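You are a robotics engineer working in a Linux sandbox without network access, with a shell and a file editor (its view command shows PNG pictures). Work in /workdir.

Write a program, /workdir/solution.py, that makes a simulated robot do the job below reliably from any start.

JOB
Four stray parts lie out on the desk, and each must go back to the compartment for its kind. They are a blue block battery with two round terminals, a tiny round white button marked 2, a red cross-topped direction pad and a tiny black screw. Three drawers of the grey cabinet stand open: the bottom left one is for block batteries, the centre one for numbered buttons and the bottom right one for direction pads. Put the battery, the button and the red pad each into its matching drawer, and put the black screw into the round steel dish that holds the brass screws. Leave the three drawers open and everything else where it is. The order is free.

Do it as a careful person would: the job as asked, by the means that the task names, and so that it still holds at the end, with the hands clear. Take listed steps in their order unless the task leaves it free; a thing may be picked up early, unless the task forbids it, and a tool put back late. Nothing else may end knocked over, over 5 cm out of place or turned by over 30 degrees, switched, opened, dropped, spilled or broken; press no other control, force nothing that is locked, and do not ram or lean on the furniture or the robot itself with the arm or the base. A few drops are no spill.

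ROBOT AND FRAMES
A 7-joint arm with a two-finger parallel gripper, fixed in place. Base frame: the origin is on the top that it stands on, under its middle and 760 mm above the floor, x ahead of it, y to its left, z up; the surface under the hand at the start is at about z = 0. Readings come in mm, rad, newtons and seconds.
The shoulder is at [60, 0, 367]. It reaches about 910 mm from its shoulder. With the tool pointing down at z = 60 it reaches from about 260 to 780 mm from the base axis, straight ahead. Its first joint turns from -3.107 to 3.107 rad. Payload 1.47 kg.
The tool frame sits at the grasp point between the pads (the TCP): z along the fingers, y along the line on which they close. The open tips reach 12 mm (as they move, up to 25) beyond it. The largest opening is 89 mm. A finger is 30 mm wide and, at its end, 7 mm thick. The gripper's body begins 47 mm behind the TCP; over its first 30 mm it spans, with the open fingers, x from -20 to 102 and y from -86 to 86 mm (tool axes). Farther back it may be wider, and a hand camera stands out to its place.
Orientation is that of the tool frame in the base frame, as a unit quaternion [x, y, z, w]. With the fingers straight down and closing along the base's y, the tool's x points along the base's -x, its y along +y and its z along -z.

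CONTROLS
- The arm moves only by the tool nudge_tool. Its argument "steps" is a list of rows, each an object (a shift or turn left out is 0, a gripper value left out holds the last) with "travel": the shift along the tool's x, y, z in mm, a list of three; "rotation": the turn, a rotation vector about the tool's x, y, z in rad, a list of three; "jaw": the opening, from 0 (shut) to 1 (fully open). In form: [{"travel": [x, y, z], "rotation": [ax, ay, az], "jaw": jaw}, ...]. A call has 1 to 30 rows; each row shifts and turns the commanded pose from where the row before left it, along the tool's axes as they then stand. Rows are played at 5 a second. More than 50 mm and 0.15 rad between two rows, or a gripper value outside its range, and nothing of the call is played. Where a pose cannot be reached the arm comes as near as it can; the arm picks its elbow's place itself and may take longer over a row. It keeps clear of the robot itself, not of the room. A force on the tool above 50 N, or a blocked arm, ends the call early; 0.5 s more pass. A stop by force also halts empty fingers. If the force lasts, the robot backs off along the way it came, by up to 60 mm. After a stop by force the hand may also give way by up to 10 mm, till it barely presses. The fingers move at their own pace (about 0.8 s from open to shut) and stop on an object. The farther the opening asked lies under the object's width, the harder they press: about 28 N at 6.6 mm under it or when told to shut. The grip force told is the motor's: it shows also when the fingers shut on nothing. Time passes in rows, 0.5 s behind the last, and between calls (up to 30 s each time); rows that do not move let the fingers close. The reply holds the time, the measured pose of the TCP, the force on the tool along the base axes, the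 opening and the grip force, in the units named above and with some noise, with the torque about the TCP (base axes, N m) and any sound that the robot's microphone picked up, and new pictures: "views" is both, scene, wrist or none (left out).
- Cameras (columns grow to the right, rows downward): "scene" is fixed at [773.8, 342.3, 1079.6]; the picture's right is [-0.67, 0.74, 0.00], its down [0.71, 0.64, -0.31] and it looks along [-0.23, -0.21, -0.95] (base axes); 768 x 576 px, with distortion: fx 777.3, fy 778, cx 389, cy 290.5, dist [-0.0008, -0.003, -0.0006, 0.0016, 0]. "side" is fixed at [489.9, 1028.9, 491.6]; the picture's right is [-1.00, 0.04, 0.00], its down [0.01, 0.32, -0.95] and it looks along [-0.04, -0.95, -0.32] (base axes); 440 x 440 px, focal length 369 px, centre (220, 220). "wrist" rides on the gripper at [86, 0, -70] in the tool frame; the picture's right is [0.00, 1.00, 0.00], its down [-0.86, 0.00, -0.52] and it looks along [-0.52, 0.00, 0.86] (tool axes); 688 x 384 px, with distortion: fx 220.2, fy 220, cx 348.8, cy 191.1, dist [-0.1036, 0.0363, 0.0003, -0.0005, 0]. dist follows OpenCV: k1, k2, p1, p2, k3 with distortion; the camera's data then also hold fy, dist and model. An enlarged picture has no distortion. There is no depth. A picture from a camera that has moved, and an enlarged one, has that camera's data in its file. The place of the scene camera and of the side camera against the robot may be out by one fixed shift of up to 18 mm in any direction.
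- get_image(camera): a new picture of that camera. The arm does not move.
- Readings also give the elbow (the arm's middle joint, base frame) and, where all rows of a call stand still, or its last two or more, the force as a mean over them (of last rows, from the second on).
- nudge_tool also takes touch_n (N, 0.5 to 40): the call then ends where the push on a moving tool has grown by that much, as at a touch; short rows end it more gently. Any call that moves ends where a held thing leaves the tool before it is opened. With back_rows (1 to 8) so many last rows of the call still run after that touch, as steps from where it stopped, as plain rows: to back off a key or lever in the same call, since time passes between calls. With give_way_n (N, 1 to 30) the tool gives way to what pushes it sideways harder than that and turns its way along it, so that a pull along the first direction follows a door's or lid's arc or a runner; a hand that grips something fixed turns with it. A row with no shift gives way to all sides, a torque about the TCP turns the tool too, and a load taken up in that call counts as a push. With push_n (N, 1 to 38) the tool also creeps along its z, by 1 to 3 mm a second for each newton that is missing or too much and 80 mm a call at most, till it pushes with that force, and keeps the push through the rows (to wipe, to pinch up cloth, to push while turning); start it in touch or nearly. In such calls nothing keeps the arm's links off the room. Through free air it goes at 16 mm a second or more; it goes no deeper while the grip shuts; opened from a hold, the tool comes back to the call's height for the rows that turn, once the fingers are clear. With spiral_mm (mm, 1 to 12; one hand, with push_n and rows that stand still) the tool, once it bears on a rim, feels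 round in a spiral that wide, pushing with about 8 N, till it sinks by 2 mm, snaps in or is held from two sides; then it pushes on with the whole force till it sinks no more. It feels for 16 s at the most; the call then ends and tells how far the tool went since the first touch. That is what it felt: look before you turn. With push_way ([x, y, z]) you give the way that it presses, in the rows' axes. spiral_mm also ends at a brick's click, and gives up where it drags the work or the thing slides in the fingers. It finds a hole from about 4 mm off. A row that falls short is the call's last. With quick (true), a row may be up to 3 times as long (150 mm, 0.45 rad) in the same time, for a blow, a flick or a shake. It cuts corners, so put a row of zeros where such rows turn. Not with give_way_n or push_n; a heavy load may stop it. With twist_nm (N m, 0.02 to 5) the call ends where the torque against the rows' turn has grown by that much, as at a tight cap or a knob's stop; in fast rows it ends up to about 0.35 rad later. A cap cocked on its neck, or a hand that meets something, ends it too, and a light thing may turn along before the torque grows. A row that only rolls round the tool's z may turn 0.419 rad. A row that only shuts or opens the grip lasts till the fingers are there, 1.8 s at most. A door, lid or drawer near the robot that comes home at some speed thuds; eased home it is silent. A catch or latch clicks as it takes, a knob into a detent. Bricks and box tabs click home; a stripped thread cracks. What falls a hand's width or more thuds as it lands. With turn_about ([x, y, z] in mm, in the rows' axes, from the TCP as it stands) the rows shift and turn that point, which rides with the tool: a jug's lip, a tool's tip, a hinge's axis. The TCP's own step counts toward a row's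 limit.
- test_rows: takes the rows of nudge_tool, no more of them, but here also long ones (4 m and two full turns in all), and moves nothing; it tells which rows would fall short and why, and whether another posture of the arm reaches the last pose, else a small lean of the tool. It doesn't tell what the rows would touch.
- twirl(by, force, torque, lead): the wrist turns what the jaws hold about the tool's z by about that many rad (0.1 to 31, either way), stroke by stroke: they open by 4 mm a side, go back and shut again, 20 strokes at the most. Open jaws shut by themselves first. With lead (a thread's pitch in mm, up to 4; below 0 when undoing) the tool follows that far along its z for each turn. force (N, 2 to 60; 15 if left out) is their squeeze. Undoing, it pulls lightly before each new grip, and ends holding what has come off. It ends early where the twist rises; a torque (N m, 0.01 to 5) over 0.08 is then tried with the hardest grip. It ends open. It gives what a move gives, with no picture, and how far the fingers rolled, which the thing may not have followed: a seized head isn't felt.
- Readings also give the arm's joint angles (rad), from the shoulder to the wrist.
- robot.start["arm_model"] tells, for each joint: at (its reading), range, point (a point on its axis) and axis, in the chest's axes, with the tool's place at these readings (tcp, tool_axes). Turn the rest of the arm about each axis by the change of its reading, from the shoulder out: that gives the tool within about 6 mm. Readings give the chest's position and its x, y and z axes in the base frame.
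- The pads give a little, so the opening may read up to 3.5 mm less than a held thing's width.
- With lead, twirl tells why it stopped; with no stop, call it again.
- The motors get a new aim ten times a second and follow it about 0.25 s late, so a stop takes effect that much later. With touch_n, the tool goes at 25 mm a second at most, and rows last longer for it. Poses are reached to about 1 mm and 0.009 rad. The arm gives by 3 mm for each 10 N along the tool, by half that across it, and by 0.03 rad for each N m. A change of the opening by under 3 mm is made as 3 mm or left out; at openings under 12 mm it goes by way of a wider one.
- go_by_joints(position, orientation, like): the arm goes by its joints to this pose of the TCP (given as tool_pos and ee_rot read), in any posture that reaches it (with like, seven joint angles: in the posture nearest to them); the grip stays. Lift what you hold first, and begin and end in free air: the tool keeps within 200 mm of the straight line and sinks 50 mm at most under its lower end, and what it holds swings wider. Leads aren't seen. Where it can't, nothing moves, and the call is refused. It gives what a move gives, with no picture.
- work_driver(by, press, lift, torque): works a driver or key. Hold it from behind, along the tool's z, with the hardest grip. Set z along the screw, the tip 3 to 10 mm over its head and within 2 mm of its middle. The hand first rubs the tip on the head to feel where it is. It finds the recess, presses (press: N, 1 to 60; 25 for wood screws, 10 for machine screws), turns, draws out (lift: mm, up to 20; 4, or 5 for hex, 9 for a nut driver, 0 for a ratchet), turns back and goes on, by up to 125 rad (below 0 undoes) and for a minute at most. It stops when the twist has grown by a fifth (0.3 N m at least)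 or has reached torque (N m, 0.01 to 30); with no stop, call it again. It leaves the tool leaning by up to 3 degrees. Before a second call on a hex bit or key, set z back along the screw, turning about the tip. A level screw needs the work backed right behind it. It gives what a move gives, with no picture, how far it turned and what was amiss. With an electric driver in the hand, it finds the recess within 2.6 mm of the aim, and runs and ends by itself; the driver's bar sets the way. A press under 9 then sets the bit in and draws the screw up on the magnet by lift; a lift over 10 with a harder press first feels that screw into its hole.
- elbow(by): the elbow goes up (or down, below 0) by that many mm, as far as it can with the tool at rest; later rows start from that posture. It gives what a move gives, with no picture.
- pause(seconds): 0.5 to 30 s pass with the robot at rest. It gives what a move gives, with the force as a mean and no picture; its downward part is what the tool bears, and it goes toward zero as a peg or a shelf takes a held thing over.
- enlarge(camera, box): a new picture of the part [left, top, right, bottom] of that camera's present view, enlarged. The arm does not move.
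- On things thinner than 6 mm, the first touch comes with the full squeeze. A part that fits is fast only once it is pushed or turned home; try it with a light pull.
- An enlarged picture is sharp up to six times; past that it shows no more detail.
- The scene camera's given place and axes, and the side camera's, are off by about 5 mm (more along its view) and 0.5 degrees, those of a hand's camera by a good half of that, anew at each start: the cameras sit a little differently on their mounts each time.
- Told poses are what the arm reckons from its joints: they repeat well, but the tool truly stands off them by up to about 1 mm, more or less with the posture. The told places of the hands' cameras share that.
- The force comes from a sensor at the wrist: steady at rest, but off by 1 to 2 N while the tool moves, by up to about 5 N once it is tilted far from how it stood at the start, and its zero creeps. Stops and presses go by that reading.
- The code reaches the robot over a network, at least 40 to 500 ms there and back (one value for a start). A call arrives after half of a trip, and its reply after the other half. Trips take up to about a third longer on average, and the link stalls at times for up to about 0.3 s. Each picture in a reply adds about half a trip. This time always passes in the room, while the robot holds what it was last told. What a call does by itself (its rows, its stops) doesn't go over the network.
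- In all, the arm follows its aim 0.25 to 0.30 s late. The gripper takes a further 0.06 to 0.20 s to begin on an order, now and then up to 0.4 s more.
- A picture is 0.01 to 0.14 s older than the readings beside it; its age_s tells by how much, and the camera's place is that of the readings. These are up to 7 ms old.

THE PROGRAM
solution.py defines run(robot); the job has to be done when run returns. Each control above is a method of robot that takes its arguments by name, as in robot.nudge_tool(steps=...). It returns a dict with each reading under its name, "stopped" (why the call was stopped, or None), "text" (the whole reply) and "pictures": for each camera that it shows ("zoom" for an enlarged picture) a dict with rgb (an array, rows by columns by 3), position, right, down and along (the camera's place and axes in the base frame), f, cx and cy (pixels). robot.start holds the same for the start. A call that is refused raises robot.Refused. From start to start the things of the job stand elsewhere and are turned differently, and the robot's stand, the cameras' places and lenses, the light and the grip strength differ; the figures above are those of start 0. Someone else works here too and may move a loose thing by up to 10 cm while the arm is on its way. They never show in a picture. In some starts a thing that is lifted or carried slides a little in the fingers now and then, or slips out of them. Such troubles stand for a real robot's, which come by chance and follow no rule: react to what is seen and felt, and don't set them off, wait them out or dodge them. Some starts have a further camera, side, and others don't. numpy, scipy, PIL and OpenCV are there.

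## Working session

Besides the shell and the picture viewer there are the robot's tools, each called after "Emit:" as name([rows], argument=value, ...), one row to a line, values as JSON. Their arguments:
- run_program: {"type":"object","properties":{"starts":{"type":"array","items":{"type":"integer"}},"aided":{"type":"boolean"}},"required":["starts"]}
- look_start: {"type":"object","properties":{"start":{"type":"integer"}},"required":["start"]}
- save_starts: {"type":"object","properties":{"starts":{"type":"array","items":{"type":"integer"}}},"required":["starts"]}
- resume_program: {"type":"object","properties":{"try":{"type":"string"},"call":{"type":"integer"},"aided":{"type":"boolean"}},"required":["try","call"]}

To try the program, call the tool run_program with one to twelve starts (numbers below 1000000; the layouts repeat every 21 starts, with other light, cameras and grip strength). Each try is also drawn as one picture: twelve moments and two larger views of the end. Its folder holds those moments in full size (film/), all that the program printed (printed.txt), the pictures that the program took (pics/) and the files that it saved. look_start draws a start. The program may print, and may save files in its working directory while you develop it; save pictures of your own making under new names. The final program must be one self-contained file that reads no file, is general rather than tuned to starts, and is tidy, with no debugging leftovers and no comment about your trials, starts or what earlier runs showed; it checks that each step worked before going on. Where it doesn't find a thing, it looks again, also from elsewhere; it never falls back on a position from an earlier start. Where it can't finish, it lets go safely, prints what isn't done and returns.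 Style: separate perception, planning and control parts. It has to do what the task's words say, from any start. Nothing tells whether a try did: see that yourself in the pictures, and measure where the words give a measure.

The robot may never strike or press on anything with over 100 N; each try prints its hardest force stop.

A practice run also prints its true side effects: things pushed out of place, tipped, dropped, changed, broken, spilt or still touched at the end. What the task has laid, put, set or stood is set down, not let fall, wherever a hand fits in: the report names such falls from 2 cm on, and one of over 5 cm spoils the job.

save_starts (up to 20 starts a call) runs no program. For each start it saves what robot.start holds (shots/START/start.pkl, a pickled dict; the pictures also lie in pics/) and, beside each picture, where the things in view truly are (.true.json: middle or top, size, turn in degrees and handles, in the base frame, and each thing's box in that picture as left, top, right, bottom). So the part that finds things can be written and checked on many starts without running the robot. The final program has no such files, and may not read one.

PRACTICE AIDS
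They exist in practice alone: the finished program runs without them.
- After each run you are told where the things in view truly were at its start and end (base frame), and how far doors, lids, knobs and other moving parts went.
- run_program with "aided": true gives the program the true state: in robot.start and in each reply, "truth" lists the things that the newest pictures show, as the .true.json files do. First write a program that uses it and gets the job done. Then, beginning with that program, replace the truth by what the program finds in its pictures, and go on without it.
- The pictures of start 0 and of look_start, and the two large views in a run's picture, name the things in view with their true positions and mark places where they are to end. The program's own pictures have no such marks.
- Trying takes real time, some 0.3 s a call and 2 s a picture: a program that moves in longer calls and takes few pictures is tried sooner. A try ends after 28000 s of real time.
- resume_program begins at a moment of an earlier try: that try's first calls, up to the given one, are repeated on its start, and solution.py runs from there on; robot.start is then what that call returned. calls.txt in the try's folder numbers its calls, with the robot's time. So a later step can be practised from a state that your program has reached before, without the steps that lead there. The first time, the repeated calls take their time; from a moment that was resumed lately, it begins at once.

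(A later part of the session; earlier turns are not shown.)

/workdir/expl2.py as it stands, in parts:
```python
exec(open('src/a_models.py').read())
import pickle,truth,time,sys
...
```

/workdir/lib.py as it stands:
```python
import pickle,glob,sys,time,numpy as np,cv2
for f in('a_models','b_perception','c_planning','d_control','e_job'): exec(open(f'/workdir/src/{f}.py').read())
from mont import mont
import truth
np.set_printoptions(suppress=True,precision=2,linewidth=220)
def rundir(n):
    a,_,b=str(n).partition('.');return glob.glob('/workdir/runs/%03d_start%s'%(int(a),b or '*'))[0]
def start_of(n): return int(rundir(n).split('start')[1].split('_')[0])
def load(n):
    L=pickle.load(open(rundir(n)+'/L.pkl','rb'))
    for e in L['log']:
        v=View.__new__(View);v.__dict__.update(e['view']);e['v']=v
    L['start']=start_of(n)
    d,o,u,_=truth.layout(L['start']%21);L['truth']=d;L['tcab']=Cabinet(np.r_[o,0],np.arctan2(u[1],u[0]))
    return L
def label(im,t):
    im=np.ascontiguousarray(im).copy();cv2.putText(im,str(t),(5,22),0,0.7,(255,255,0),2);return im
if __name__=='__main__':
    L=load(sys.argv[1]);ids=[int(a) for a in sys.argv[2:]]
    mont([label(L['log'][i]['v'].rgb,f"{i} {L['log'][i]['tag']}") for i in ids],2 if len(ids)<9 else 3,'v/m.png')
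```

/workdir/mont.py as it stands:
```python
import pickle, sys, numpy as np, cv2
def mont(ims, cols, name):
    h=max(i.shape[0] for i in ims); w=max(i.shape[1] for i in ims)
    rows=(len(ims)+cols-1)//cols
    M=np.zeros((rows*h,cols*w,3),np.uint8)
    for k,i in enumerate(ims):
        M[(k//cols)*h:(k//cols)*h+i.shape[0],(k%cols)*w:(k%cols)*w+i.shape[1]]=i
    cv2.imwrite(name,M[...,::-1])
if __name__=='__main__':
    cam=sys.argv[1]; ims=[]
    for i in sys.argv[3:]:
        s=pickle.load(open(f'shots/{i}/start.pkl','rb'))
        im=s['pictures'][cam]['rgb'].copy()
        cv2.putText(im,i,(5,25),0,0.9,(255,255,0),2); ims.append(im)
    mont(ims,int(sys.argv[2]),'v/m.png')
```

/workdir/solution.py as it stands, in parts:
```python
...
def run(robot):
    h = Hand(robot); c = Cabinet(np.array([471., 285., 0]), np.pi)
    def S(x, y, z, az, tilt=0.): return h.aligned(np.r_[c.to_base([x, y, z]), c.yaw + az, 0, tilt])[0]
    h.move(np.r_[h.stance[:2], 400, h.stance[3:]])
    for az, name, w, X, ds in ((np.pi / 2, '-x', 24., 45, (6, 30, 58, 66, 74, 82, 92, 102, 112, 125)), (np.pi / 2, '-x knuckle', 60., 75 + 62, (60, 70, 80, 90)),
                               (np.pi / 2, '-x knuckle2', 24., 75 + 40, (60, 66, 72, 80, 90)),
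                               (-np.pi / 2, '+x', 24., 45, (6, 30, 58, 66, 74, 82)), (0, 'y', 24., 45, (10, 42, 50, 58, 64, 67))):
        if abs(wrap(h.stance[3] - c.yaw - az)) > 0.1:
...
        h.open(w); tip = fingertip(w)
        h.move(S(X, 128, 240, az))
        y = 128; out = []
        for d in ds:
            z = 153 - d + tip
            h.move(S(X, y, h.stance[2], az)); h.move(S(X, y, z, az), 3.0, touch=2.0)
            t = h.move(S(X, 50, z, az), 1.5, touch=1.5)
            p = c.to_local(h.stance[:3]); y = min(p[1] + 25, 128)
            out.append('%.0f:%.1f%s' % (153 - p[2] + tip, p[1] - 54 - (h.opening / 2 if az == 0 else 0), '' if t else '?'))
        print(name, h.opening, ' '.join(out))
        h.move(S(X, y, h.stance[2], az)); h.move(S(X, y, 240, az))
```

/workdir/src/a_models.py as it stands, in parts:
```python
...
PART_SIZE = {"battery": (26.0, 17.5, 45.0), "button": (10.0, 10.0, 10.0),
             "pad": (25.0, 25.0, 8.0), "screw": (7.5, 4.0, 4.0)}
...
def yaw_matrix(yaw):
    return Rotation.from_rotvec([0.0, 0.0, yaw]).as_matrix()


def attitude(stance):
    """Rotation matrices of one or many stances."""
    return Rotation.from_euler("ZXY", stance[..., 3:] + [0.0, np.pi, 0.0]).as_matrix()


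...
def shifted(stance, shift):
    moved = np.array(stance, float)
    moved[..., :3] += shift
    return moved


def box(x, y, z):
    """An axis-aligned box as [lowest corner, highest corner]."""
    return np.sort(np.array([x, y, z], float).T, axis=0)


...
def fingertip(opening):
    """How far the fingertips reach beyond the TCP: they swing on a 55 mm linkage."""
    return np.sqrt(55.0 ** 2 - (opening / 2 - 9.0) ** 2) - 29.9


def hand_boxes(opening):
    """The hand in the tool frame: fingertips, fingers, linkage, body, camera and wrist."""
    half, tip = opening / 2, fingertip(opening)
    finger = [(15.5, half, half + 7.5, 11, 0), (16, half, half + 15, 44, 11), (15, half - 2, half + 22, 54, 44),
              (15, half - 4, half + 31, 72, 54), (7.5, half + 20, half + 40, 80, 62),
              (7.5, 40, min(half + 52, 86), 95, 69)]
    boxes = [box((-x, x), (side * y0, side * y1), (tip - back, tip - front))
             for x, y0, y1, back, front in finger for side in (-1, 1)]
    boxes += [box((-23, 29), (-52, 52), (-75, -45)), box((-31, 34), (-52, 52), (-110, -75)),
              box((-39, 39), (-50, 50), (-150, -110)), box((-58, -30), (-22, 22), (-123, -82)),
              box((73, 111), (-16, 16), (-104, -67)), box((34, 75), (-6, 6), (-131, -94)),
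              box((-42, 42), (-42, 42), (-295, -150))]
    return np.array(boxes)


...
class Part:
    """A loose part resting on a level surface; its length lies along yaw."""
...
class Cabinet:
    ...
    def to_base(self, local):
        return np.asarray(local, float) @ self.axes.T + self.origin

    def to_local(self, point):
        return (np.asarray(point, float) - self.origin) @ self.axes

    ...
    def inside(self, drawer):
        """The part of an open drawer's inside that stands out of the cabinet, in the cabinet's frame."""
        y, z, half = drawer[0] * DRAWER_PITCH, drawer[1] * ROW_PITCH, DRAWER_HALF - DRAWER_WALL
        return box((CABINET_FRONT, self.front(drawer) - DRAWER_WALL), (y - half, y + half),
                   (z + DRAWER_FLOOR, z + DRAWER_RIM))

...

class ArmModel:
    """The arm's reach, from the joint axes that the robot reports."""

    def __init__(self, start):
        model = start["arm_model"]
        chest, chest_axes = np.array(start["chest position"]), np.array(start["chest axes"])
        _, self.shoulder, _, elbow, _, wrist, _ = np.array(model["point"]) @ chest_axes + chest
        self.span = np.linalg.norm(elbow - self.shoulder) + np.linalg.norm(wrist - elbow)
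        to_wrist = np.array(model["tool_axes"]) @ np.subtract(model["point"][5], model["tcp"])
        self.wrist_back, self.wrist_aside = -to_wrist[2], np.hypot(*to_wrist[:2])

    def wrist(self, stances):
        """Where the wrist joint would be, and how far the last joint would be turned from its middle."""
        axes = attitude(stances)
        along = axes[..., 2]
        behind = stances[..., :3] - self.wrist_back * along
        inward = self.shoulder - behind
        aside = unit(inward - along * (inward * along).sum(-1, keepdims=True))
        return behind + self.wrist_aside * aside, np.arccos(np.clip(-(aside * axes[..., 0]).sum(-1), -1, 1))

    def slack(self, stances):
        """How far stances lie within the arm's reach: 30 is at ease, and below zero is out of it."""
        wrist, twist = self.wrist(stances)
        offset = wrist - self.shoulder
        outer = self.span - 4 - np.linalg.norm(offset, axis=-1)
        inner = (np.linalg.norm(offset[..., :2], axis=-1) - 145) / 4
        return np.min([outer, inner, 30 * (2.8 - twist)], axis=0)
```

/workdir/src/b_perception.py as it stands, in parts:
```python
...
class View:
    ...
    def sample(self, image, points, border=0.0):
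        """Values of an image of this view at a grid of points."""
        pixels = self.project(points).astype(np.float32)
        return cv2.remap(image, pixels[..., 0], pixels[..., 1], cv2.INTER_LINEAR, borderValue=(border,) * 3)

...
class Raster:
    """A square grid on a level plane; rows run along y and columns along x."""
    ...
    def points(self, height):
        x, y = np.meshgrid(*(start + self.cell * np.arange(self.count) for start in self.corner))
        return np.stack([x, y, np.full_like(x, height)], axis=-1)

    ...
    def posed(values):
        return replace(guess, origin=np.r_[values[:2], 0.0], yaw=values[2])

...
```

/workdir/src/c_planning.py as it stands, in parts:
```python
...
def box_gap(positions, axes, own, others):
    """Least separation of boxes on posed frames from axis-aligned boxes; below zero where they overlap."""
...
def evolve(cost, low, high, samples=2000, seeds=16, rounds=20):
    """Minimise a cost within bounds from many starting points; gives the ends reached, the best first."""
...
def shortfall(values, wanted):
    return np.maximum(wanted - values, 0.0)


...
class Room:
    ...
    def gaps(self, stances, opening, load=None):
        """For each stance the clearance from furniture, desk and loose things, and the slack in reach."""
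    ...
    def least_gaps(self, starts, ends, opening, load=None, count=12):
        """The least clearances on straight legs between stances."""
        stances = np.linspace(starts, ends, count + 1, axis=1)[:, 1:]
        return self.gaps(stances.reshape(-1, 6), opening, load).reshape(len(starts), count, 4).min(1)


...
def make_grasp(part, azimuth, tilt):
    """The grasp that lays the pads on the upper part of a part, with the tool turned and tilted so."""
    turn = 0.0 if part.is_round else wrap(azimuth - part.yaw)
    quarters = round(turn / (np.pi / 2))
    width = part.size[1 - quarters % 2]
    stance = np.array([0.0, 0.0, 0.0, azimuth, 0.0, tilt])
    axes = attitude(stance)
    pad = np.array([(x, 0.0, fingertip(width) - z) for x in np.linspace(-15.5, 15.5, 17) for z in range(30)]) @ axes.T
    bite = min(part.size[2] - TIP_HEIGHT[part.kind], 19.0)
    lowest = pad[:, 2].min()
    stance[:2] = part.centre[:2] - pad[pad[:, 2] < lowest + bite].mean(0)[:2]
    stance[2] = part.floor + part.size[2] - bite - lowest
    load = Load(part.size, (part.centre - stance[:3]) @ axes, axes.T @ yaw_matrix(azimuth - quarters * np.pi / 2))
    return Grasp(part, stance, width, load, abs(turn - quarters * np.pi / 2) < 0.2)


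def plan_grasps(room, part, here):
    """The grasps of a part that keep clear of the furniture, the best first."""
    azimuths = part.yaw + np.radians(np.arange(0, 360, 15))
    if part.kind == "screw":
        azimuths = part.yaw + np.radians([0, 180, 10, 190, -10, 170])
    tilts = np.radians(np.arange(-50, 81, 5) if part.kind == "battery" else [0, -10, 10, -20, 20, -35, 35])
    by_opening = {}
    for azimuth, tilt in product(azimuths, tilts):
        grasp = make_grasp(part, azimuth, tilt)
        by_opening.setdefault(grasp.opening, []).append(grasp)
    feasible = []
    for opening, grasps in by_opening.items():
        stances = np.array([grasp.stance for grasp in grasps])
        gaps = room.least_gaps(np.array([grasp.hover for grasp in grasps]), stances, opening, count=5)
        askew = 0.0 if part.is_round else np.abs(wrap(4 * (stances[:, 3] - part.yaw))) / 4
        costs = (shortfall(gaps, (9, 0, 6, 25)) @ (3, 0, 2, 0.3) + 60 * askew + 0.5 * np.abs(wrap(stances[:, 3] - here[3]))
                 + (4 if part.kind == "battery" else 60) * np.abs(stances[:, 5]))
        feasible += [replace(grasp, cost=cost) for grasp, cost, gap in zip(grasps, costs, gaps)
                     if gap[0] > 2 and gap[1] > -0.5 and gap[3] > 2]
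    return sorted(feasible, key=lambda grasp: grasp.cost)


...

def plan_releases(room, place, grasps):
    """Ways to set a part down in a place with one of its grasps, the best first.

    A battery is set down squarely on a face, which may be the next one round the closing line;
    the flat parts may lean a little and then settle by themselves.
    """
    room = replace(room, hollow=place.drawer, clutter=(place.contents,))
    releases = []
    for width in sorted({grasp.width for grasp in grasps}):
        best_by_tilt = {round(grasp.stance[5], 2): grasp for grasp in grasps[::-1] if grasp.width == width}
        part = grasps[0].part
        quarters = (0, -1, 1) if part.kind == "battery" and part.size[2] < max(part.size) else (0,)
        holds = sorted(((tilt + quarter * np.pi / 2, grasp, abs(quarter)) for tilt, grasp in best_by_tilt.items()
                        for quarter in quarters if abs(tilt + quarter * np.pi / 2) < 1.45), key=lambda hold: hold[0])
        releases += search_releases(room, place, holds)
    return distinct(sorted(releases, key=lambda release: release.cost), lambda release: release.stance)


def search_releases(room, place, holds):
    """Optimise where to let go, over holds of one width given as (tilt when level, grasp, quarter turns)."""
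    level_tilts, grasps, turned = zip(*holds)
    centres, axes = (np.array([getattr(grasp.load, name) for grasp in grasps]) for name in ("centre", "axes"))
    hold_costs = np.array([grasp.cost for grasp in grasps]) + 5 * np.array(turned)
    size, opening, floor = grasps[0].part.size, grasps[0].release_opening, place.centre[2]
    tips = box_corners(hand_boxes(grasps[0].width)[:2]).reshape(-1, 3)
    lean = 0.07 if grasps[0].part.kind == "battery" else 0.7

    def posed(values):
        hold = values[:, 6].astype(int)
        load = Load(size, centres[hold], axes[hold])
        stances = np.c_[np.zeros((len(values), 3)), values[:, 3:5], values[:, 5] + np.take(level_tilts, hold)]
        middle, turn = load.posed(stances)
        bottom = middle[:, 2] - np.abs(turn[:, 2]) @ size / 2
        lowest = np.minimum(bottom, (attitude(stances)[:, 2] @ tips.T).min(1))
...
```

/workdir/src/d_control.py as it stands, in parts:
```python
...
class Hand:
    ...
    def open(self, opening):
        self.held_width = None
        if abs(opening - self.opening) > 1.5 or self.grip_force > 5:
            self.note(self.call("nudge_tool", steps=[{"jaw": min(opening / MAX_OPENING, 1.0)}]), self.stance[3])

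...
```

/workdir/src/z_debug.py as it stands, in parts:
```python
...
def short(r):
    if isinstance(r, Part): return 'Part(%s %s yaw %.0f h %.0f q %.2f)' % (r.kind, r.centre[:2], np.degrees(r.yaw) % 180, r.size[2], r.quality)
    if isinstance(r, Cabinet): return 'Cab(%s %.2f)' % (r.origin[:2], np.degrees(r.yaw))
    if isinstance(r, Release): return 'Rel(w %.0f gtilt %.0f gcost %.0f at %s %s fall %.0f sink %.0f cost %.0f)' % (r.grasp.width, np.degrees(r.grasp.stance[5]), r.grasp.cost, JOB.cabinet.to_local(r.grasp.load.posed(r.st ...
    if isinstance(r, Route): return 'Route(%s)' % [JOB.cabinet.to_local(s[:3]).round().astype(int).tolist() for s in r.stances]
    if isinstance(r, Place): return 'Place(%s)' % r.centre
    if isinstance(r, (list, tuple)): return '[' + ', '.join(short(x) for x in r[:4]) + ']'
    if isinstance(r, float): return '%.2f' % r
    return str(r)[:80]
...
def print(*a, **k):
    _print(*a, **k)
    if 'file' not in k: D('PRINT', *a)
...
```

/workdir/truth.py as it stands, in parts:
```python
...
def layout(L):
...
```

Emit:
run_program(starts=[12], aided=true)

```text
start 12: the program crashed; ended at 3 s after 3 calls; force stops 0; side effects: none; picture: runs/016_start12/film.png
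truly, at the start (base frame, mm): block battery middle [141.0, 451.0, 24.0], turned -65.0 degrees; bottom left spares cabinet drawer inside top [471.0, 401.0, 12.0], turned -90.0 degrees; face button middle [239.0, 117.0, 5.0], turned 62.0 degrees; middle middle spares cabinet drawer inside top [471.0, 285.0, 89.0], turned -90.0 degrees; red direction pad middle [293.0, 167.0, 4.0], turned -141.0 degrees; bottom right spares cabinet drawer inside top [471.0, 169.0, 12.0], turned -90.0 degrees; screw dish middle [61.0, -249.0, 12.0], turned -89.0 degrees; black spare shell middle [577.0, 230.0, 620.0], turned -90.0 degrees; top middle spares cabinet drawer middle [590.0, 285.0, 184.0], slid to 0.0 (shut 0.0, open 125.0); middle middle spares cabinet drawer middle [470.0, 285.0, 107.0], slid to 120.0 (shut 0.0, open 125.0); face button middle [431.0, 307.0, 94.0], turned -90.0 degrees; top left spares cabinet drawer middle [590.0, 401.0, 184.0], slid to 0.0 (shut 0.0, open 125.0); top right spares cabinet drawer middle [590.0, 169.0, 184.0], slid to 0.0 (shut 0.0, open 125.0); face button middle [471.0, 307.0, 94.0], turned -90.0 degrees; blue spare shell middle [577.0, 40.0, 620.0], turned -90.0 degrees; middle left spares cabinet drawer middle [590.0, 401.0, 107.0], slid to 0.0 (shut 0.0, open 125.0)
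truly, at the end (base frame, mm): block battery middle [141.0, 451.0, 24.0], turned -65.0 degrees; bottom left spares cabinet drawer inside top [471.0, 401.0, 12.0], turned -90.0 degrees; face button middle [239.0, 117.0, 5.0], turned 62.0 degrees; middle middle spares cabinet drawer inside top [471.0, 285.0, 89.0], turned -90.0 degrees; red direction pad middle [293.0, 167.0, 4.0], turned -141.0 degrees; bottom right spares cabinet drawer inside top [471.0, 169.0, 12.0], turned -90.0 degrees; screw dish middle [61.0, -249.0, 12.0], turned -89.0 degrees; face button middle [431.0, 307.0, 94.0], turned -90.0 degrees; middle middle spares cabinet drawer middle [470.0, 285.0, 107.0], slid to 120.0 (shut 0.0, open 125.0); face button middle [471.0, 307.0, 94.0], turned -90.0 degrees; top middle spares cabinet drawer middle [590.0, 285.0, 184.0], slid to 0.0 (shut 0.0, open 125.0); top right spares cabinet drawer middle [590.0, 169.0, 184.0], slid to 0.0 (shut 0.0, open 125.0); top left spares cabinet drawer middle [590.0, 401.0, 184.0], slid to 0.0 (shut 0.0, open 125.0); black spare shell middle [577.0, 230.0, 620.0], turned -90.0 degrees; block battery middle [431.0, 423.0, 36.0], turned -90.0 degrees; black direction pad middle [431.0, 191.0, 16.0], turned -90.0 degrees
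truly, parts that move: top middle spares cabinet drawer slides from 0 (shut) to 125 (open) mm: 0 at the start, 0 to 0 on the way, 0 at the end; middle middle spares cabinet drawer slides from 0 (shut) to 125 (open) mm: 120 at the start, 120 to 120 on the way, 120 at the end; top left spares cabinet drawer slides from 0 (shut) to 125 (open) mm: 0 at the start, 0 to 0 on the way, 0 at the end; top right spares cabinet drawer slides from 0 (shut) to 125 (open) mm: 0 at the start, 0 to 0 on the way, 0 at the end; middle left spares cabinet drawer slides from 0 (shut) to 125 (open) mm: 0 at the start, 0 to 0 on the way, 0 at the end; middle right spares cabinet drawer slides from 0 (shut) to 125 (open) mm: 0 at the start, 0 to 0 on the way, 0 at the end
Traceback (most recent call last):
  File "solution.py", line 1238, in call
    return getattr(self.robot, control)(**arguments)
           ~~~~~~~~~~~~~~~~~~~~~~~~~~~~^^^^^^^^^^^^^
Refused: it found no way there; nothing moved

The above exception was the direct cause of the following exception:

Traceback (most recent call last):
  File "solution.py", line 1361, in run
    h.jump(np.r_[330, 280, 380, c.yaw + az, 0, 0], [0.3, -0.4, 0.0, 2.1, 0.0, 1.4, 0.0])
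    ~~~~~~^^^^^^^^^^^^^^^^^^^^^^^^^^^^^^^^^^^^^^^^^^^^^^^^^^^^^^^^^^^^^^^^^^^^^^^^^^^^^^
  File "solution.py", line 1309, in jump
    reply = self.call("go_by_joints", position=stance[:3].tolist(), like=list(joints),
  File "solution.py", line 1240, in call
    raise Trouble(f"the robot refused {control}: {refusal}") from refusal
<run_path>.Trouble: the robot refused go_by_joints: it found no way there; nothing moved
```

```bash
cd /workdir && sed -i 's/h.jump(np.r_\[330, 280, 380, c.yaw + az, 0, 0\].*/h.move(np.r_[330, 280, 380, wrap(c.yaw + az - 0.3) + 0.3, 0, 0])/; s/    h.move(np.r_\[h.stance\[:2\], 400, h.stance\[3:\]\])/    h.stance[3] %= 2 * np.pi; h.move(np.r_[h.stance[:2], 400, h.stance[3:]])/' solution.py && tail -22 solution.py | head -10
```

```text
def run(robot):
    h = Hand(robot); c = Cabinet(np.array([471., 285., 0]), np.pi)
    def S(x, y, z, az, tilt=0.): return h.aligned(np.r_[c.to_base([x, y, z]), c.yaw + az, 0, tilt])[0]
    h.stance[3] %= 2 * np.pi; h.move(np.r_[h.stance[:2], 400, h.stance[3:]])
    for az, name, w, X, ds in ((np.pi / 2, '-x', 24., 45, (6, 30, 58, 66, 74, 82, 92, 102, 112, 125)), (np.pi / 2, '-x knuckle', 60., 75 + 62, (60, 70, 80, 90)),
                               (np.pi / 2, '-x knuckle2', 24., 75 + 40, (60, 66, 72, 80, 90)),
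                               (-np.pi / 2, '+x', 24., 45, (6, 30, 58, 66, 74, 82)), (0, 'y', 24., 45, (10, 42, 50, 58, 64, 67))):
        if abs(wrap(h.stance[3] - c.yaw - az)) > 0.1:
            h.move(np.r_[330, 280, 380, h.stance[3:]])
```

Emit:
run_program(starts=[12], aided=true)

```text
start 12: the program ran to its end; ended at 329 s after 134 calls; force stops 0; side effects: none; picture: runs/017_start12/film.png
truly, at the start (base frame, mm): block battery middle [141.0, 451.0, 24.0], turned -65.0 degrees; bottom left spares cabinet drawer inside top [471.0, 401.0, 12.0], turned -90.0 degrees; face button middle [239.0, 117.0, 5.0], turned 62.0 degrees; middle middle spares cabinet drawer inside top [471.0, 285.0, 89.0], turned -90.0 degrees; red direction pad middle [293.0, 167.0, 4.0], turned -141.0 degrees; bottom right spares cabinet drawer inside top [471.0, 169.0, 12.0], turned -90.0 degrees; screw dish middle [61.0, -249.0, 12.0], turned -89.0 degrees; black spare shell middle [577.0, 230.0, 620.0], turned -90.0 degrees; top middle spares cabinet drawer middle [590.0, 285.0, 184.0], slid to 0.0 (shut 0.0, open 125.0); middle middle spares cabinet drawer middle [470.0, 285.0, 107.0], slid to 120.0 (shut 0.0, open 125.0); face button middle [431.0, 307.0, 94.0], turned -90.0 degrees; top left spares cabinet drawer middle [590.0, 401.0, 184.0], slid to 0.0 (shut 0.0, open 125.0); top right spares cabinet drawer middle [590.0, 169.0, 184.0], slid to 0.0 (shut 0.0, open 125.0); face button middle [471.0, 307.0, 94.0], turned -90.0 degrees; blue spare shell middle [577.0, 40.0, 620.0], turned -90.0 degrees; middle left spares cabinet drawer middle [590.0, 401.0, 107.0], slid to 0.0 (shut 0.0, open 125.0)
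truly, at the end (base frame, mm): block battery middle [141.0, 451.0, 24.0], turned -65.0 degrees; face button middle [239.0, 117.0, 5.0], turned 62.0 degrees; middle middle spares cabinet drawer inside top [478.0, 285.0, 89.0], turned -90.0 degrees; red direction pad middle [293.0, 167.0, 4.0], turned -141.0 degrees; bottom right spares cabinet drawer inside top [467.0, 169.0, 12.0], turned -90.0 degrees; screw dish middle [61.0, -249.0, 12.0], turned -89.0 degrees; top right spares cabinet drawer middle [590.0, 169.0, 184.0], slid to 0.0 (shut 0.0, open 125.0); face button middle [477.0, 263.0, 94.0], turned -90.0 degrees; middle middle spares cabinet drawer middle [476.0, 285.0, 107.0], slid to 113.7 (shut 0.0, open 125.0); face button middle [437.0, 307.0, 94.0], turned -90.0 degrees; middle right spares cabinet drawer middle [590.0, 169.0, 107.0], slid to 0.0 (shut 0.0, open 125.0); bottom right spares cabinet drawer middle [465.0, 169.0, 30.0], slid to 124.8 (shut 0.0, open 125.0); top middle spares cabinet drawer middle [590.0, 285.0, 184.0], slid to 0.0 (shut 0.0, open 125.0); face button middle [477.0, 307.0, 94.0], turned -90.0 degrees; black direction pad middle [428.0, 191.0, 16.0], turned -90.0 degrees; black cell pack middle [405.0, 60.0, 5.0], turned -84.0 degrees
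truly, parts that move: top middle spares cabinet drawer slides from 0 (shut) to 125 (open) mm: 0 at the start, 0 to 0 on the way, 0 at the end; middle middle spares cabinet drawer slides from 0 (shut) to 125 (open) mm: 120 at the start, 113.7 to 120 on the way, 113.7 at the end; top left spares cabinet drawer slides from 0 (shut) to 125 (open) mm: 0 at the start, 0 to 0 on the way, 0 at the end; top right spares cabinet drawer slides from 0 (shut) to 125 (open) mm: 0 at the start, 0 to 0 on the way, 0 at the end; middle left spares cabinet drawer slides from 0 (shut) to 125 (open) mm: 0 at the start, 0 to 0 on the way, 0 at the end; middle right spares cabinet drawer slides from 0 (shut) to 125 (open) mm: 0 at the start, 0 to 0 on the way, 0 at the end; bottom right spares cabinet drawer slides from 0 (shut) to 125 (open) mm: 120 at the start, 120 to 124.8 on the way, 124.8 at the end; bottom middle spares cabinet drawer slides from 0 (shut) to 125 (open) mm: 0 at the start, 0 to 0 on the way, 0 at the end
-x 23.7 6:15.1 31:15.2 58:16.2 66:16.1 74:18.1 83:26.3 92:26.2 102:26.0 108:48.6 124:70.9
-x knuckle 59.6 59:-3.8? 71:6.1 80:5.7 90:5.6
-x knuckle2 23.7 61:8.2 67:6.4 72:5.9 80:14.2 90:18.0
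+x 23.7 7:15.1 30:15.2 58:15.1 66:15.2 74:28.2 83:28.7
y 23.7 11:14.1 42:15.5 50:22.5 58:32.1 64:43.7 67:49.1
```

```bash
cd /workdir && python3 - <<'EOF'
p='src/a_models.py';s=open(p).read()
s=s.replace('''    finger = [(15.5, half, half + 7.5, 11, 0), (16, half, half + 15, 44, 11), (15, half - 2, half + 22, 54, 44),
              (15, half - 4, half + 31, 72, 54), (7.5, half + 20, half + 40, 80, 62),
              (7.5, 40, min(half + 52, 86), 95, 69)]''','''    finger = [(15.5, half, half + 7.5, 11, 0), (16, half, half + 15, 43, 8), (16, half - 2, half + 23, 50, 43),
              (16, half - 4, half + 31, 72, 50), (7.5, half + 20, half + 42, 80, 57),
              (7.5, 40, min(half + 52, 86), 95, 63)]''').replace("box((-23, 29), (-52, 52), (-75, -45))","box((-26, 29), (-52, 52), (-75, -45))")
open(p,'w').write(s)
EOF
sed -n '/^def brass_area/,$p' src/b_perception.py
```

```text
def brass_area(view, white, rim_centre):
    """How many square mm of a dish's floor have the colour of brass."""
    grid = Raster(rim_centre, 28.0, 0.5).points(DISH_FLOOR)
    warmth, hue = (view.sample(image, grid) for image in warmth_and_hue(view, white))
    return ((warmth > np.median(warmth) + 0.25) & (hue < 0.1)).sum() * 0.25


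def floor_things(view, raster, height, usable):
    """Mask of what lies on a plain floor: whatever differs from its surroundings in light or colour."""
    logs = view.sample(view.logs(1.0), raster.points(height), border=3.0)
    _, nearest = cv2.distanceTransformWithLabels((~usable).astype(np.uint8), cv2.DIST_L2, 3,
                                                 labelType=cv2.DIST_LABEL_PIXEL)
    filled = logs[usable][nearest - 1] if usable.any() else logs
    contrast = filled - local_background(filled, 45 / raster.cell)
    tint = np.diff(filled, axis=-1)
    coloured = np.linalg.norm(tint - np.median(tint[usable], axis=0), axis=-1) > 0.25
    things = ((np.abs(contrast.mean(-1)) > 0.2) | coloured) & usable
    return morph(morph(things, cv2.MORPH_CLOSE, 2 / raster.cell), cv2.MORPH_OPEN, 1 / raster.cell)


class Clutter:
    """Loose things, given as (top height, footprint mask) and kept as distances from the footprints."""

    def __init__(self, raster, layers):
        self.raster, self.layers = raster, []
        for top, mask in layers:
            outside, inside = (cv2.distanceTransform(side.astype(np.uint8), cv2.DIST_L2, 3) for side in (~mask, mask))
            self.layers.append((top, (np.clip(outside - inside, -200, 200) - 0.5) * raster.cell))

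    def gap(self, points):
        cells = self.raster.index(points)
        return np.min([np.maximum(distance[cells], points[..., 2] - top) for top, distance in self.layers], axis=0)


class DeskMap:
    """The room that things on the desk may fill: whatever a picture shows bare desk through is empty."""
    LEVELS = (2.0, 14.0, 28.0, 50.0, 80.0, 100.0)

    def __init__(self, cabinet, white):
        self.raster, self.white = Raster(cabinet.to_base([260, 180, 0]), 640, 3.0), white
        x, y, _ = np.moveaxis(cabinet.to_local(self.raster.points(0.0)), -1, 0)
        at_cabinet = (x < DRAWER_FRONT + HANDLE_DEPTH + 4) & (np.abs(y) < CABINET_HALF + 4)
        self.filled = [~at_cabinet for _ in self.LEVELS[1:]]

    def add(self, view):
        bare = morph(wood_mask(view, self.white) & ~view.hand_mask(), cv2.MORPH_OPEN, 2).astype(np.float32)
        for height, filled in zip(self.LEVELS, self.filled):
            filled &= view.sample(bare, self.raster.points(height)) < 0.9

    def forget(self, part):
        """Clear the room of a part that has been taken away."""
        distance = np.linalg.norm(self.raster.points(0.0)[..., :2] - part.centre[:2], axis=-1)
        for filled in self.filled:
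            filled &= distance > part.radius + 3

    def clutter(self, parts=(), without=()):
        """The map as obstacles, with known parts added and with discs, as (centre, radius), left out."""
        grid, layers = self.raster.points(0.0), []

        def around(centre, radius):
            return np.linalg.norm(grid[..., :2] - centre[:2], axis=-1) < radius

        support = ~np.any([np.zeros(grid.shape[:2], bool)] + [around(*spot) for spot in without], axis=0)
        for top, filled in zip(self.LEVELS[1:], self.filled):
            layers.append((top, morph(filled & support, cv2.MORPH_OPEN, 1)))
            support = morph(layers[-1][1], cv2.MORPH_DILATE, 1)
        layers += [(part.size[2] + 4, around(part.centre, part.radius + 1)) for part in parts]
        return Clutter(self.raster, layers)


@dataclass
class Snapshot:
    """The floor of a drawer or of the dish as it looked from `stance`, in a picture framing `frame`."""
    stance: np.ndarray
    frame: np.ndarray
    floor: np.ndarray
    picture: np.ndarray


@dataclass
class Place:
    """A level floor to set a part down on, within `half` of its centre, and what already lies there."""
    name: str
    centre: np.ndarray
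    yaw: float
    half: np.ndarray
    contents: Clutter
    snapshot: Snapshot = None
    drawer: tuple = None

    def spot(self, local):
        return np.c_[local, np.zeros(len(local))] @ yaw_matrix(self.yaw).T + self.centre


def drawer_place(view, cabinet, kind, stance, frame):
    """What lies in a drawer is taken to be as tall as the kind of part that it is for."""
    drawer = DRAWER_OF[kind]
    low, high = cabinet.inside(drawer)
    centre, half = cabinet.to_base(np.r_[(low + high)[:2] / 2, low[2]]), (high - low)[:2] / 2
    raster = Raster(centre, 150, 0.75)
    grid = raster.points(centre[2])
    floor = (np.abs((grid - centre) @ cabinet.axes)[..., :2] < half - 4).all(-1)
    floor[floor] = view.sees(grid[floor], cabinet, drawer)
    floor = morph(floor, cv2.MORPH_ERODE, 3)
    things = floor_things(view, raster, centre[2], floor)
    contents = Clutter(raster, [(centre[2] + PART_SIZE[kind][2] + (4 if kind == "battery" else 0), things)])
    snapshot = Snapshot(stance, frame, floor, view.sample(view.logs(1.0), grid))
    return Place("drawer", centre, cabinet.yaw, half - 10, contents, snapshot, drawer)


def dish_place(view, rim_centre, stance, frame):
    centre = np.r_[rim_centre[:2], DISH_FLOOR]
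    raster = Raster(centre, 120, 0.5)
    grid = raster.points(DISH_FLOOR)
    radius = np.linalg.norm(grid - centre, axis=-1)
    screws = floor_things(view, raster, DISH_FLOOR, radius < DISH_FLOOR_RADIUS - 2)
    wall = (radius > DISH_FLOOR_RADIUS) & (radius < DISH_RADIUS + 1)
    contents = Clutter(raster, [(DISH_FLOOR + 3, screws), (DISH_RIM, wall)])
    snapshot = Snapshot(stance, frame, radius < DISH_FLOOR_RADIUS + 4, view.sample(view.logs(1.0), grid))
    return Place("dish", centre, 0.0, np.full(2, 18.0), contents, snapshot)


def open_place(clutter, cabinet):
    """A bare stretch of the desk before the cabinet."""
    local = np.array(list(product(range(190, 281, 10), range(-120, 161, 10), [0.0])))
    spots = cabinet.to_base(local)
    elbow_room = np.minimum(clutter.gap(spots), 70.0) - 0.1 * np.linalg.norm(local - [210, 0, 0], axis=1)
    return Place("desk", spots[elbow_room.argmax()], cabinet.yaw, np.full(2, 10.0), clutter)


def newcomer_area(place, view):
    """Area of the largest patch of a place's floor that looks unlike anything near it did before."""
    raster, before, floor = place.contents.raster, place.snapshot.picture, place.snapshot.floor
    now, near = view.sample(view.logs(1.0), raster.points(place.centre[2])), disc(1.0 / raster.cell)
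    now = now - np.median((now - before)[floor], axis=0)
    change = np.maximum(now - cv2.dilate(before, near), cv2.erode(before, near) - now).max(-1)
    changed = morph((change > 0.12) & floor, cv2.MORPH_CLOSE, 1.5 / raster.cell)
    return max((len(pixels) for pixels, _ in blobs(changed, 1, np.inf)), default=0) * raster.cell ** 2
```

```bash
cd /workdir && cat > t23.py <<'EOF'
import sys
src=''.join(open(f'/workdir/src/{f}.py').read() for f in('a_models','b_perception','c_planning'))
import pickle,numpy as np,truth,time
def setup(G,n,kind,push=0.):
    d,o,u,_=truth.layout(n);c=G['Cabinet'](np.r_[o,0],np.arctan2(u[1],u[0]),push)
    arm=G['ArmModel'](pickle.load(open('shots/13/start.pkl','rb')))
    dr=G['DRAWER_OF'][kind];low,high=c.inside(dr);centre=c.to_base(np.r_[(low+high)[:2]/2,low[2]]);half=(high-low)[:2]/2
    R=G['Raster'](centre,150,0.75);g=c.to_local(R.points(0))
    if kind=='battery': m=(abs(g[...,0]-38)<15)&(abs(g[...,1]+139)<11);top=49
    elif kind=='pad': m=np.hypot(g[...,0]-40,g[...,1]-94)<14;top=8
    else: m=np.any([np.hypot(g[...,0]-x,g[...,1]-y)<7 for x,y in((40,-22),(0,22),(0,-22))],0);top=10
    place=G['Place']('drawer',centre,c.yaw,half-10,G['Clutter'](R,[(low[2]+top,m)]),None,dr)
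    size=G['PART_SIZE'][kind]
    part=G['Part'](kind,c.to_base([280,0,size[2]/2]),c.yaw+0.3,size)
    return G['Room'](arm,c),place,part
def test(name,subs,kind='battery',push=0.,layouts=(11,0,4,1,2,13,12)):
    s=src
    for a,b in subs:
        assert a in s,a
        s=s.replace(a,b)
    G={};exec(s,G);print(name)
    for n in layouts:
        room,place,part=setup(G,n,kind,push);c=room.cabinet;t=time.time()
        gs=G['plan_grasps'](room,part,np.zeros(6));rs=G['plan_releases'](room,place,gs)
        if not rs: print('  ',n,'none');continue
        r=rs[0];rm=G['replace'](room,hollow=place.drawer,clutter=(place.contents,));mid=c.to_local(r.grasp.load.posed(r.stance)[0])
        print('  ',n,'w%.0f gt%.0f'%(r.grasp.width,np.degrees(r.grasp.stance[5])),mid.round(),np.degrees(r.stance[3:]-[c.yaw,0,0]).round(),'fall %.0f sink %.0f cost %.0f'%(r.fall,r.sink,r.cost),rm.gaps(r.stance[None],r.grasp.release_opening,r.grasp.load)[0].round(1),'%.1fs'%(time.time()-t))
if __name__=='__main__':
    test('base',[])
    B=("TIP_HEIGHT[part.kind], 19.0)","TIP_HEIGHT[part.kind], 12.0)");Ln=("lean = 0.07 if","lean = 0.6 if")
    test('bite12',[B]);test('bite12+lean',[B,Ln]);test('push',[],push=100.,layouts=(11,0,4,1))
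EOF
python3 t23.py
```

```text
base
   11 w18 gt60 [  55. -106.   64.] [-172.    1.   59.] fall 29 sink 0 cost 43 [ 2.4 40.6  6.3  2.1] 2.0s
   0 w18 gt65 [  52. -108.   66.] [-176.    4.   63.] fall 31 sink 4 cost 37 [ 5.3 42.9  8.9  2.7] 2.0s
   4 w26 gt15 [  34. -103.   63.] [-91.  -4.  14.] fall 28 sink 2 cost 31 [ 4.7 39.6 11.3  3.4] 2.0s
   1 w18 gt-40 [   4. -134.   45.] [  4.  -4. -40.] fall 10 sink 10 cost 13 [ 6.7 22.   5.5  4.8] 2.0s
   2 w18 gt-30 [   2. -133.   38.] [  6.  -3. -26.] fall 2 sink 5 cost 7 [ 6.  13.8  5.5  8.9] 2.0s
   13 w18 gt-25 [  -3. -128.   35.] [  6.  -0. -26.] fall 0 sink 3 cost 3 [ 6.2 12.  10.6 22.1] 1.9s
   12 w18 gt-15 [  11. -116.   35.] [330.  -1. -15.] fall 0 sink 3 cost 1 [ 7.  12.   4.4 33.7] 1.9s
bite12
   11 w18 gt60 [  54. -108.   58.] [-173.    2.   61.] fall 23 sink 1 cost 33 [ 3.6 35.2  8.2  2.7] 2.0s
   0 w18 gt55 [  54. -106.   58.] [-177.    1.   56.] fall 23 sink 3 cost 29 [ 4.6 34.9  7.7  2.1] 1.9s
   4 w18 gt60 [  49. -106.   57.] [-179.    2.   60.] fall 22 sink 4 cost 25 [ 5.5 33.8  6.9  4. ] 2.0s
   1 w18 gt45 [   2. -130.   37.] [-175.    0.   47.] fall 2 sink 3 cost 9 [ 5.4 14.   5.8  5.9] 2.0s
   2 w18 gt-30 [   1. -128.   35.] [ 13.   3. -31.] fall 0 sink 4 cost 5 [ 6.1 12.   6.5 11.5] 2.0s
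   13 w18 gt-20 [   1. -128.   35.] [  9.   1. -21.] fall 0 sink 3 cost 3 [ 6.5 12.   5.3 18.1] 2.0s
   12 w18 gt-15 [  11. -116.   35.] [329.   0. -16.] fall 0 sink 3 cost 1 [ 8.5 12.   4.1 34.1] 1.9s
bite12+lean
   11 w18 gt45 [  41. -109.   57.] [-174.    5.   64.] fall 19 sink 1 cost 31 [ 3.4 31.3  6.2  1.9] 1.9s
   0 w18 gt50 [  49. -107.   60.] [-176.    1.   60.] fall 23 sink 4 cost 26 [ 5.7 35.1  9.5  3.3] 1.9s
   4 w18 gt-15 [  16. -105.   58.] [-71. -34.  -9.] fall 22 sink 5 cost 25 [ 6.1 33.5  9.7  3.3] 1.9s
   1 w18 gt30 [ -10. -137.   42.] [-186.   13.   48.] fall 3 sink 4 cost 11 [ 6.  15.1 13.   7. ] 1.8s
   2 w18 gt15 [  -5. -112.   37.] [-136.  -20.   19.] fall 0 sink 3 cost 8 [ 5.6 12.   4.4  5.2] 1.9s
   13 w18 gt-30 [   2. -119.   36.] [-10.   0. -38.] fall 0 sink 3 cost 5 [ 6.2 12.   5.8 17.7] 1.8s
   12 w18 gt-15 [   9. -118.   35.] [331.  -0. -15.] fall 0 sink 3 cost 1 [ 6.9 12.   4.1 32.9] 1.8s
push
   11 w18 gt-35 [   7. -106.   46.] [ 39.   4. -37.] fall 10 sink 7 cost 13 [ 5.9 22.3  6.4  3.3] 1.8s
   0 w18 gt-35 [   9. -107.   40.] [ 39.   4. -32.] fall 5 sink 4 cost 10 [ 6.  16.6  4.6  5.8] 1.8s
   4 w18 gt45 [   3. -125.   38.] [-159.   -0.   46.] fall 3 sink 4 cost 7 [ 5.9 15.2  4.1 12.9] 1.8s
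   1 w18 gt-30 [  -2. -122.   35.] [ 20.   1. -33.] fall 0 sink 3 cost 4 [ 6.3 12.   4.8 17. ] 1.8s
```

```bash
cd /workdir && cat > t24.py <<'EOF'
exec(open('t23.py').read().split("if __name__")[0])
exec(src)
np.set_printoptions(suppress=True,precision=1,linewidth=200)
def study(n,push,maxroll,right=0):
    room,_,_=setup(globals(),n,'battery',push);c=room.cabinet
    if right:
        f=c.front;c.front=lambda d:f(d)-(right if d==(1,0) else 0)
    b=truth.layout(n)[0]['block battery'];part=Part('battery',np.r_[b['centre'][:2],22.5],np.radians(b['yaw']),PART_SIZE['battery'])
    blk=np.array([[-0.5],[0.5]])[None]*part.size+[[0,0,0],[0,0,3.5]];Y=yaw_matrix(part.yaw)
    best=[]
    for opening in (28,34,40,46):
        hb=hand_boxes(opening)
        def st(v):
            s=np.c_[np.zeros((len(v),3)),v[:,:3]];p=np.c_[v[:,3],v[:,4],fingertip(22)-v[:,5]]
            s[:,:3]=np.c_[np.tile(part.centre[:2],(len(v),1)),v[:,6]]-(attitude(s)@p[...,None])[...,0];return s
        def gaps(v):
            s=st(v);h=shifted(s,-65*attitude(s)[...,2]);g=room.least_gaps(h,s,opening,count=4)
            pg=np.min([box_gap((q[:,:3]-part.centre)@Y,Y.T@attitude(q),hb[:4],blk) for q in (s,0.8*s+0.2*h)],0)
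            return np.c_[g[:,0],pg,g[:,1],g[:,3]]
        def cost(v):
            g=gaps(v);return -np.minimum(g[:,0],g[:,1])+shortfall(g[:,2:],(3,15)).sum(1)+2*abs(v[:,1])
        v,cs=evolve(cost,[c.yaw-np.pi,-maxroll,-1.4,-9,-10,7,25],[c.yaw+np.pi,maxroll,1.4,9,10,22,38],2500,12,20)
        best.append((cs[0],opening,v[0],gaps(v[:1])[0]))
    cs,o,v,g=min(best,key=lambda x:x[0])
    print(n,'push',push,'right',right,'open',o,'ang',np.degrees(v[:3]-[c.yaw,0,0]).round(),v[3:],'gaps',g)
for n,p,r,rt in((13,0,.01,0),(14,0,.01,0),(14,0,.4,0),(13,110,.01,0),(14,110,.01,0),(18,115,.01,0),(18,115,.4,0),(18,115,.8,0),(18,0,.4,110),(18,110,.01,110)): study(n,p,r,rt)
EOF
python3 t24.py
```

```text
13 push 0 right 0 open 46 ang [180.   0.  77.] [-5.7  0.   7.  34.7] gaps [ 9.3  7.5  6.1 23.2]
14 push 0 right 0 open 46 ang [149.   0.  66.] [ 5.9 -0.4  7.  27.4] gaps [ 9.3  9.3  5.6 20.9]
14 push 0 right 0 open 46 ang [146.   1.  64.] [-0.2 -1.4  7.3 31.7] gaps [ 8.   8.1 15.1 17.1]
13 push 110 right 0 open 46 ang [-44.   0. -11.] [-3.5 -0.   8.7 34.4] gaps [11.1  9.9 23.9 43. ]
14 push 110 right 0 open 46 ang [-106.    1.   -9.] [-9.  -0.2  7.6 28.8] gaps [11.2 11.1 18.9 46.9]
18 push 115 right 0 open 28 ang [136.  -0.  37.] [ 9.   0.7  8.6 36.4] gaps [ 1.5  1.4 14.7 27.2]
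18 push 115 right 0 open 28 ang [130.   2.  35.] [ 7.8  0.  12.2 32.2] gaps [ 0.3  0.4  8.2 24.4]
18 push 115 right 0 open 46 ang [-119.  -38.   23.] [-9.   3.2  7.  38. ] gaps [ 3.1  3.1 11.5 69.8]
18 push 0 right 110 open 46 ang [-148.    2.   71.] [ 2.1 -5.   7.9 28. ] gaps [ 0.3  1.9  2.9 15.2]
18 push 110 right 110 open 46 ang [168.  -0.  45.] [ 7.  -0.1 11.5 29.5] gaps [10.6 10.7  6.6 36.5]
```

```bash
cd /workdir && cat > t25.py <<'EOF'
exec(open('lib.py').read().split("if __name__")[0])
ims=[]
for r in ('11','12.11','12.12','12.13','12.14'):
    L=load(r);t=np.array(L['truth']['screw dish']['centre'],float);k=0
    for i,e in enumerate(L['log']):
        if e['tag'] in('inspect_dish','dish_in_place') and k<3:
            k+=1;v=e['v'];row=[]
            for h,rs in((24.,(49.5,)),(14.5,(40,))):
                R=Raster(t,60,0.5);im=v.sample(v.rgb,R.points(h)).copy()
                for q in rs:
                    for a in np.arange(0,6.28,0.2): cv2.circle(im,(int(120+2*q*np.cos(a)),int(120+2*q*np.sin(a))),1,(255,0,0),-1)
                row.append(im)
            ims.append(label(np.hstack(row),f'{r} {i}'))
mont(ims[:9],3,'v/m.png')
EOF
python3 t25.py
```

```text
(no output)
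```

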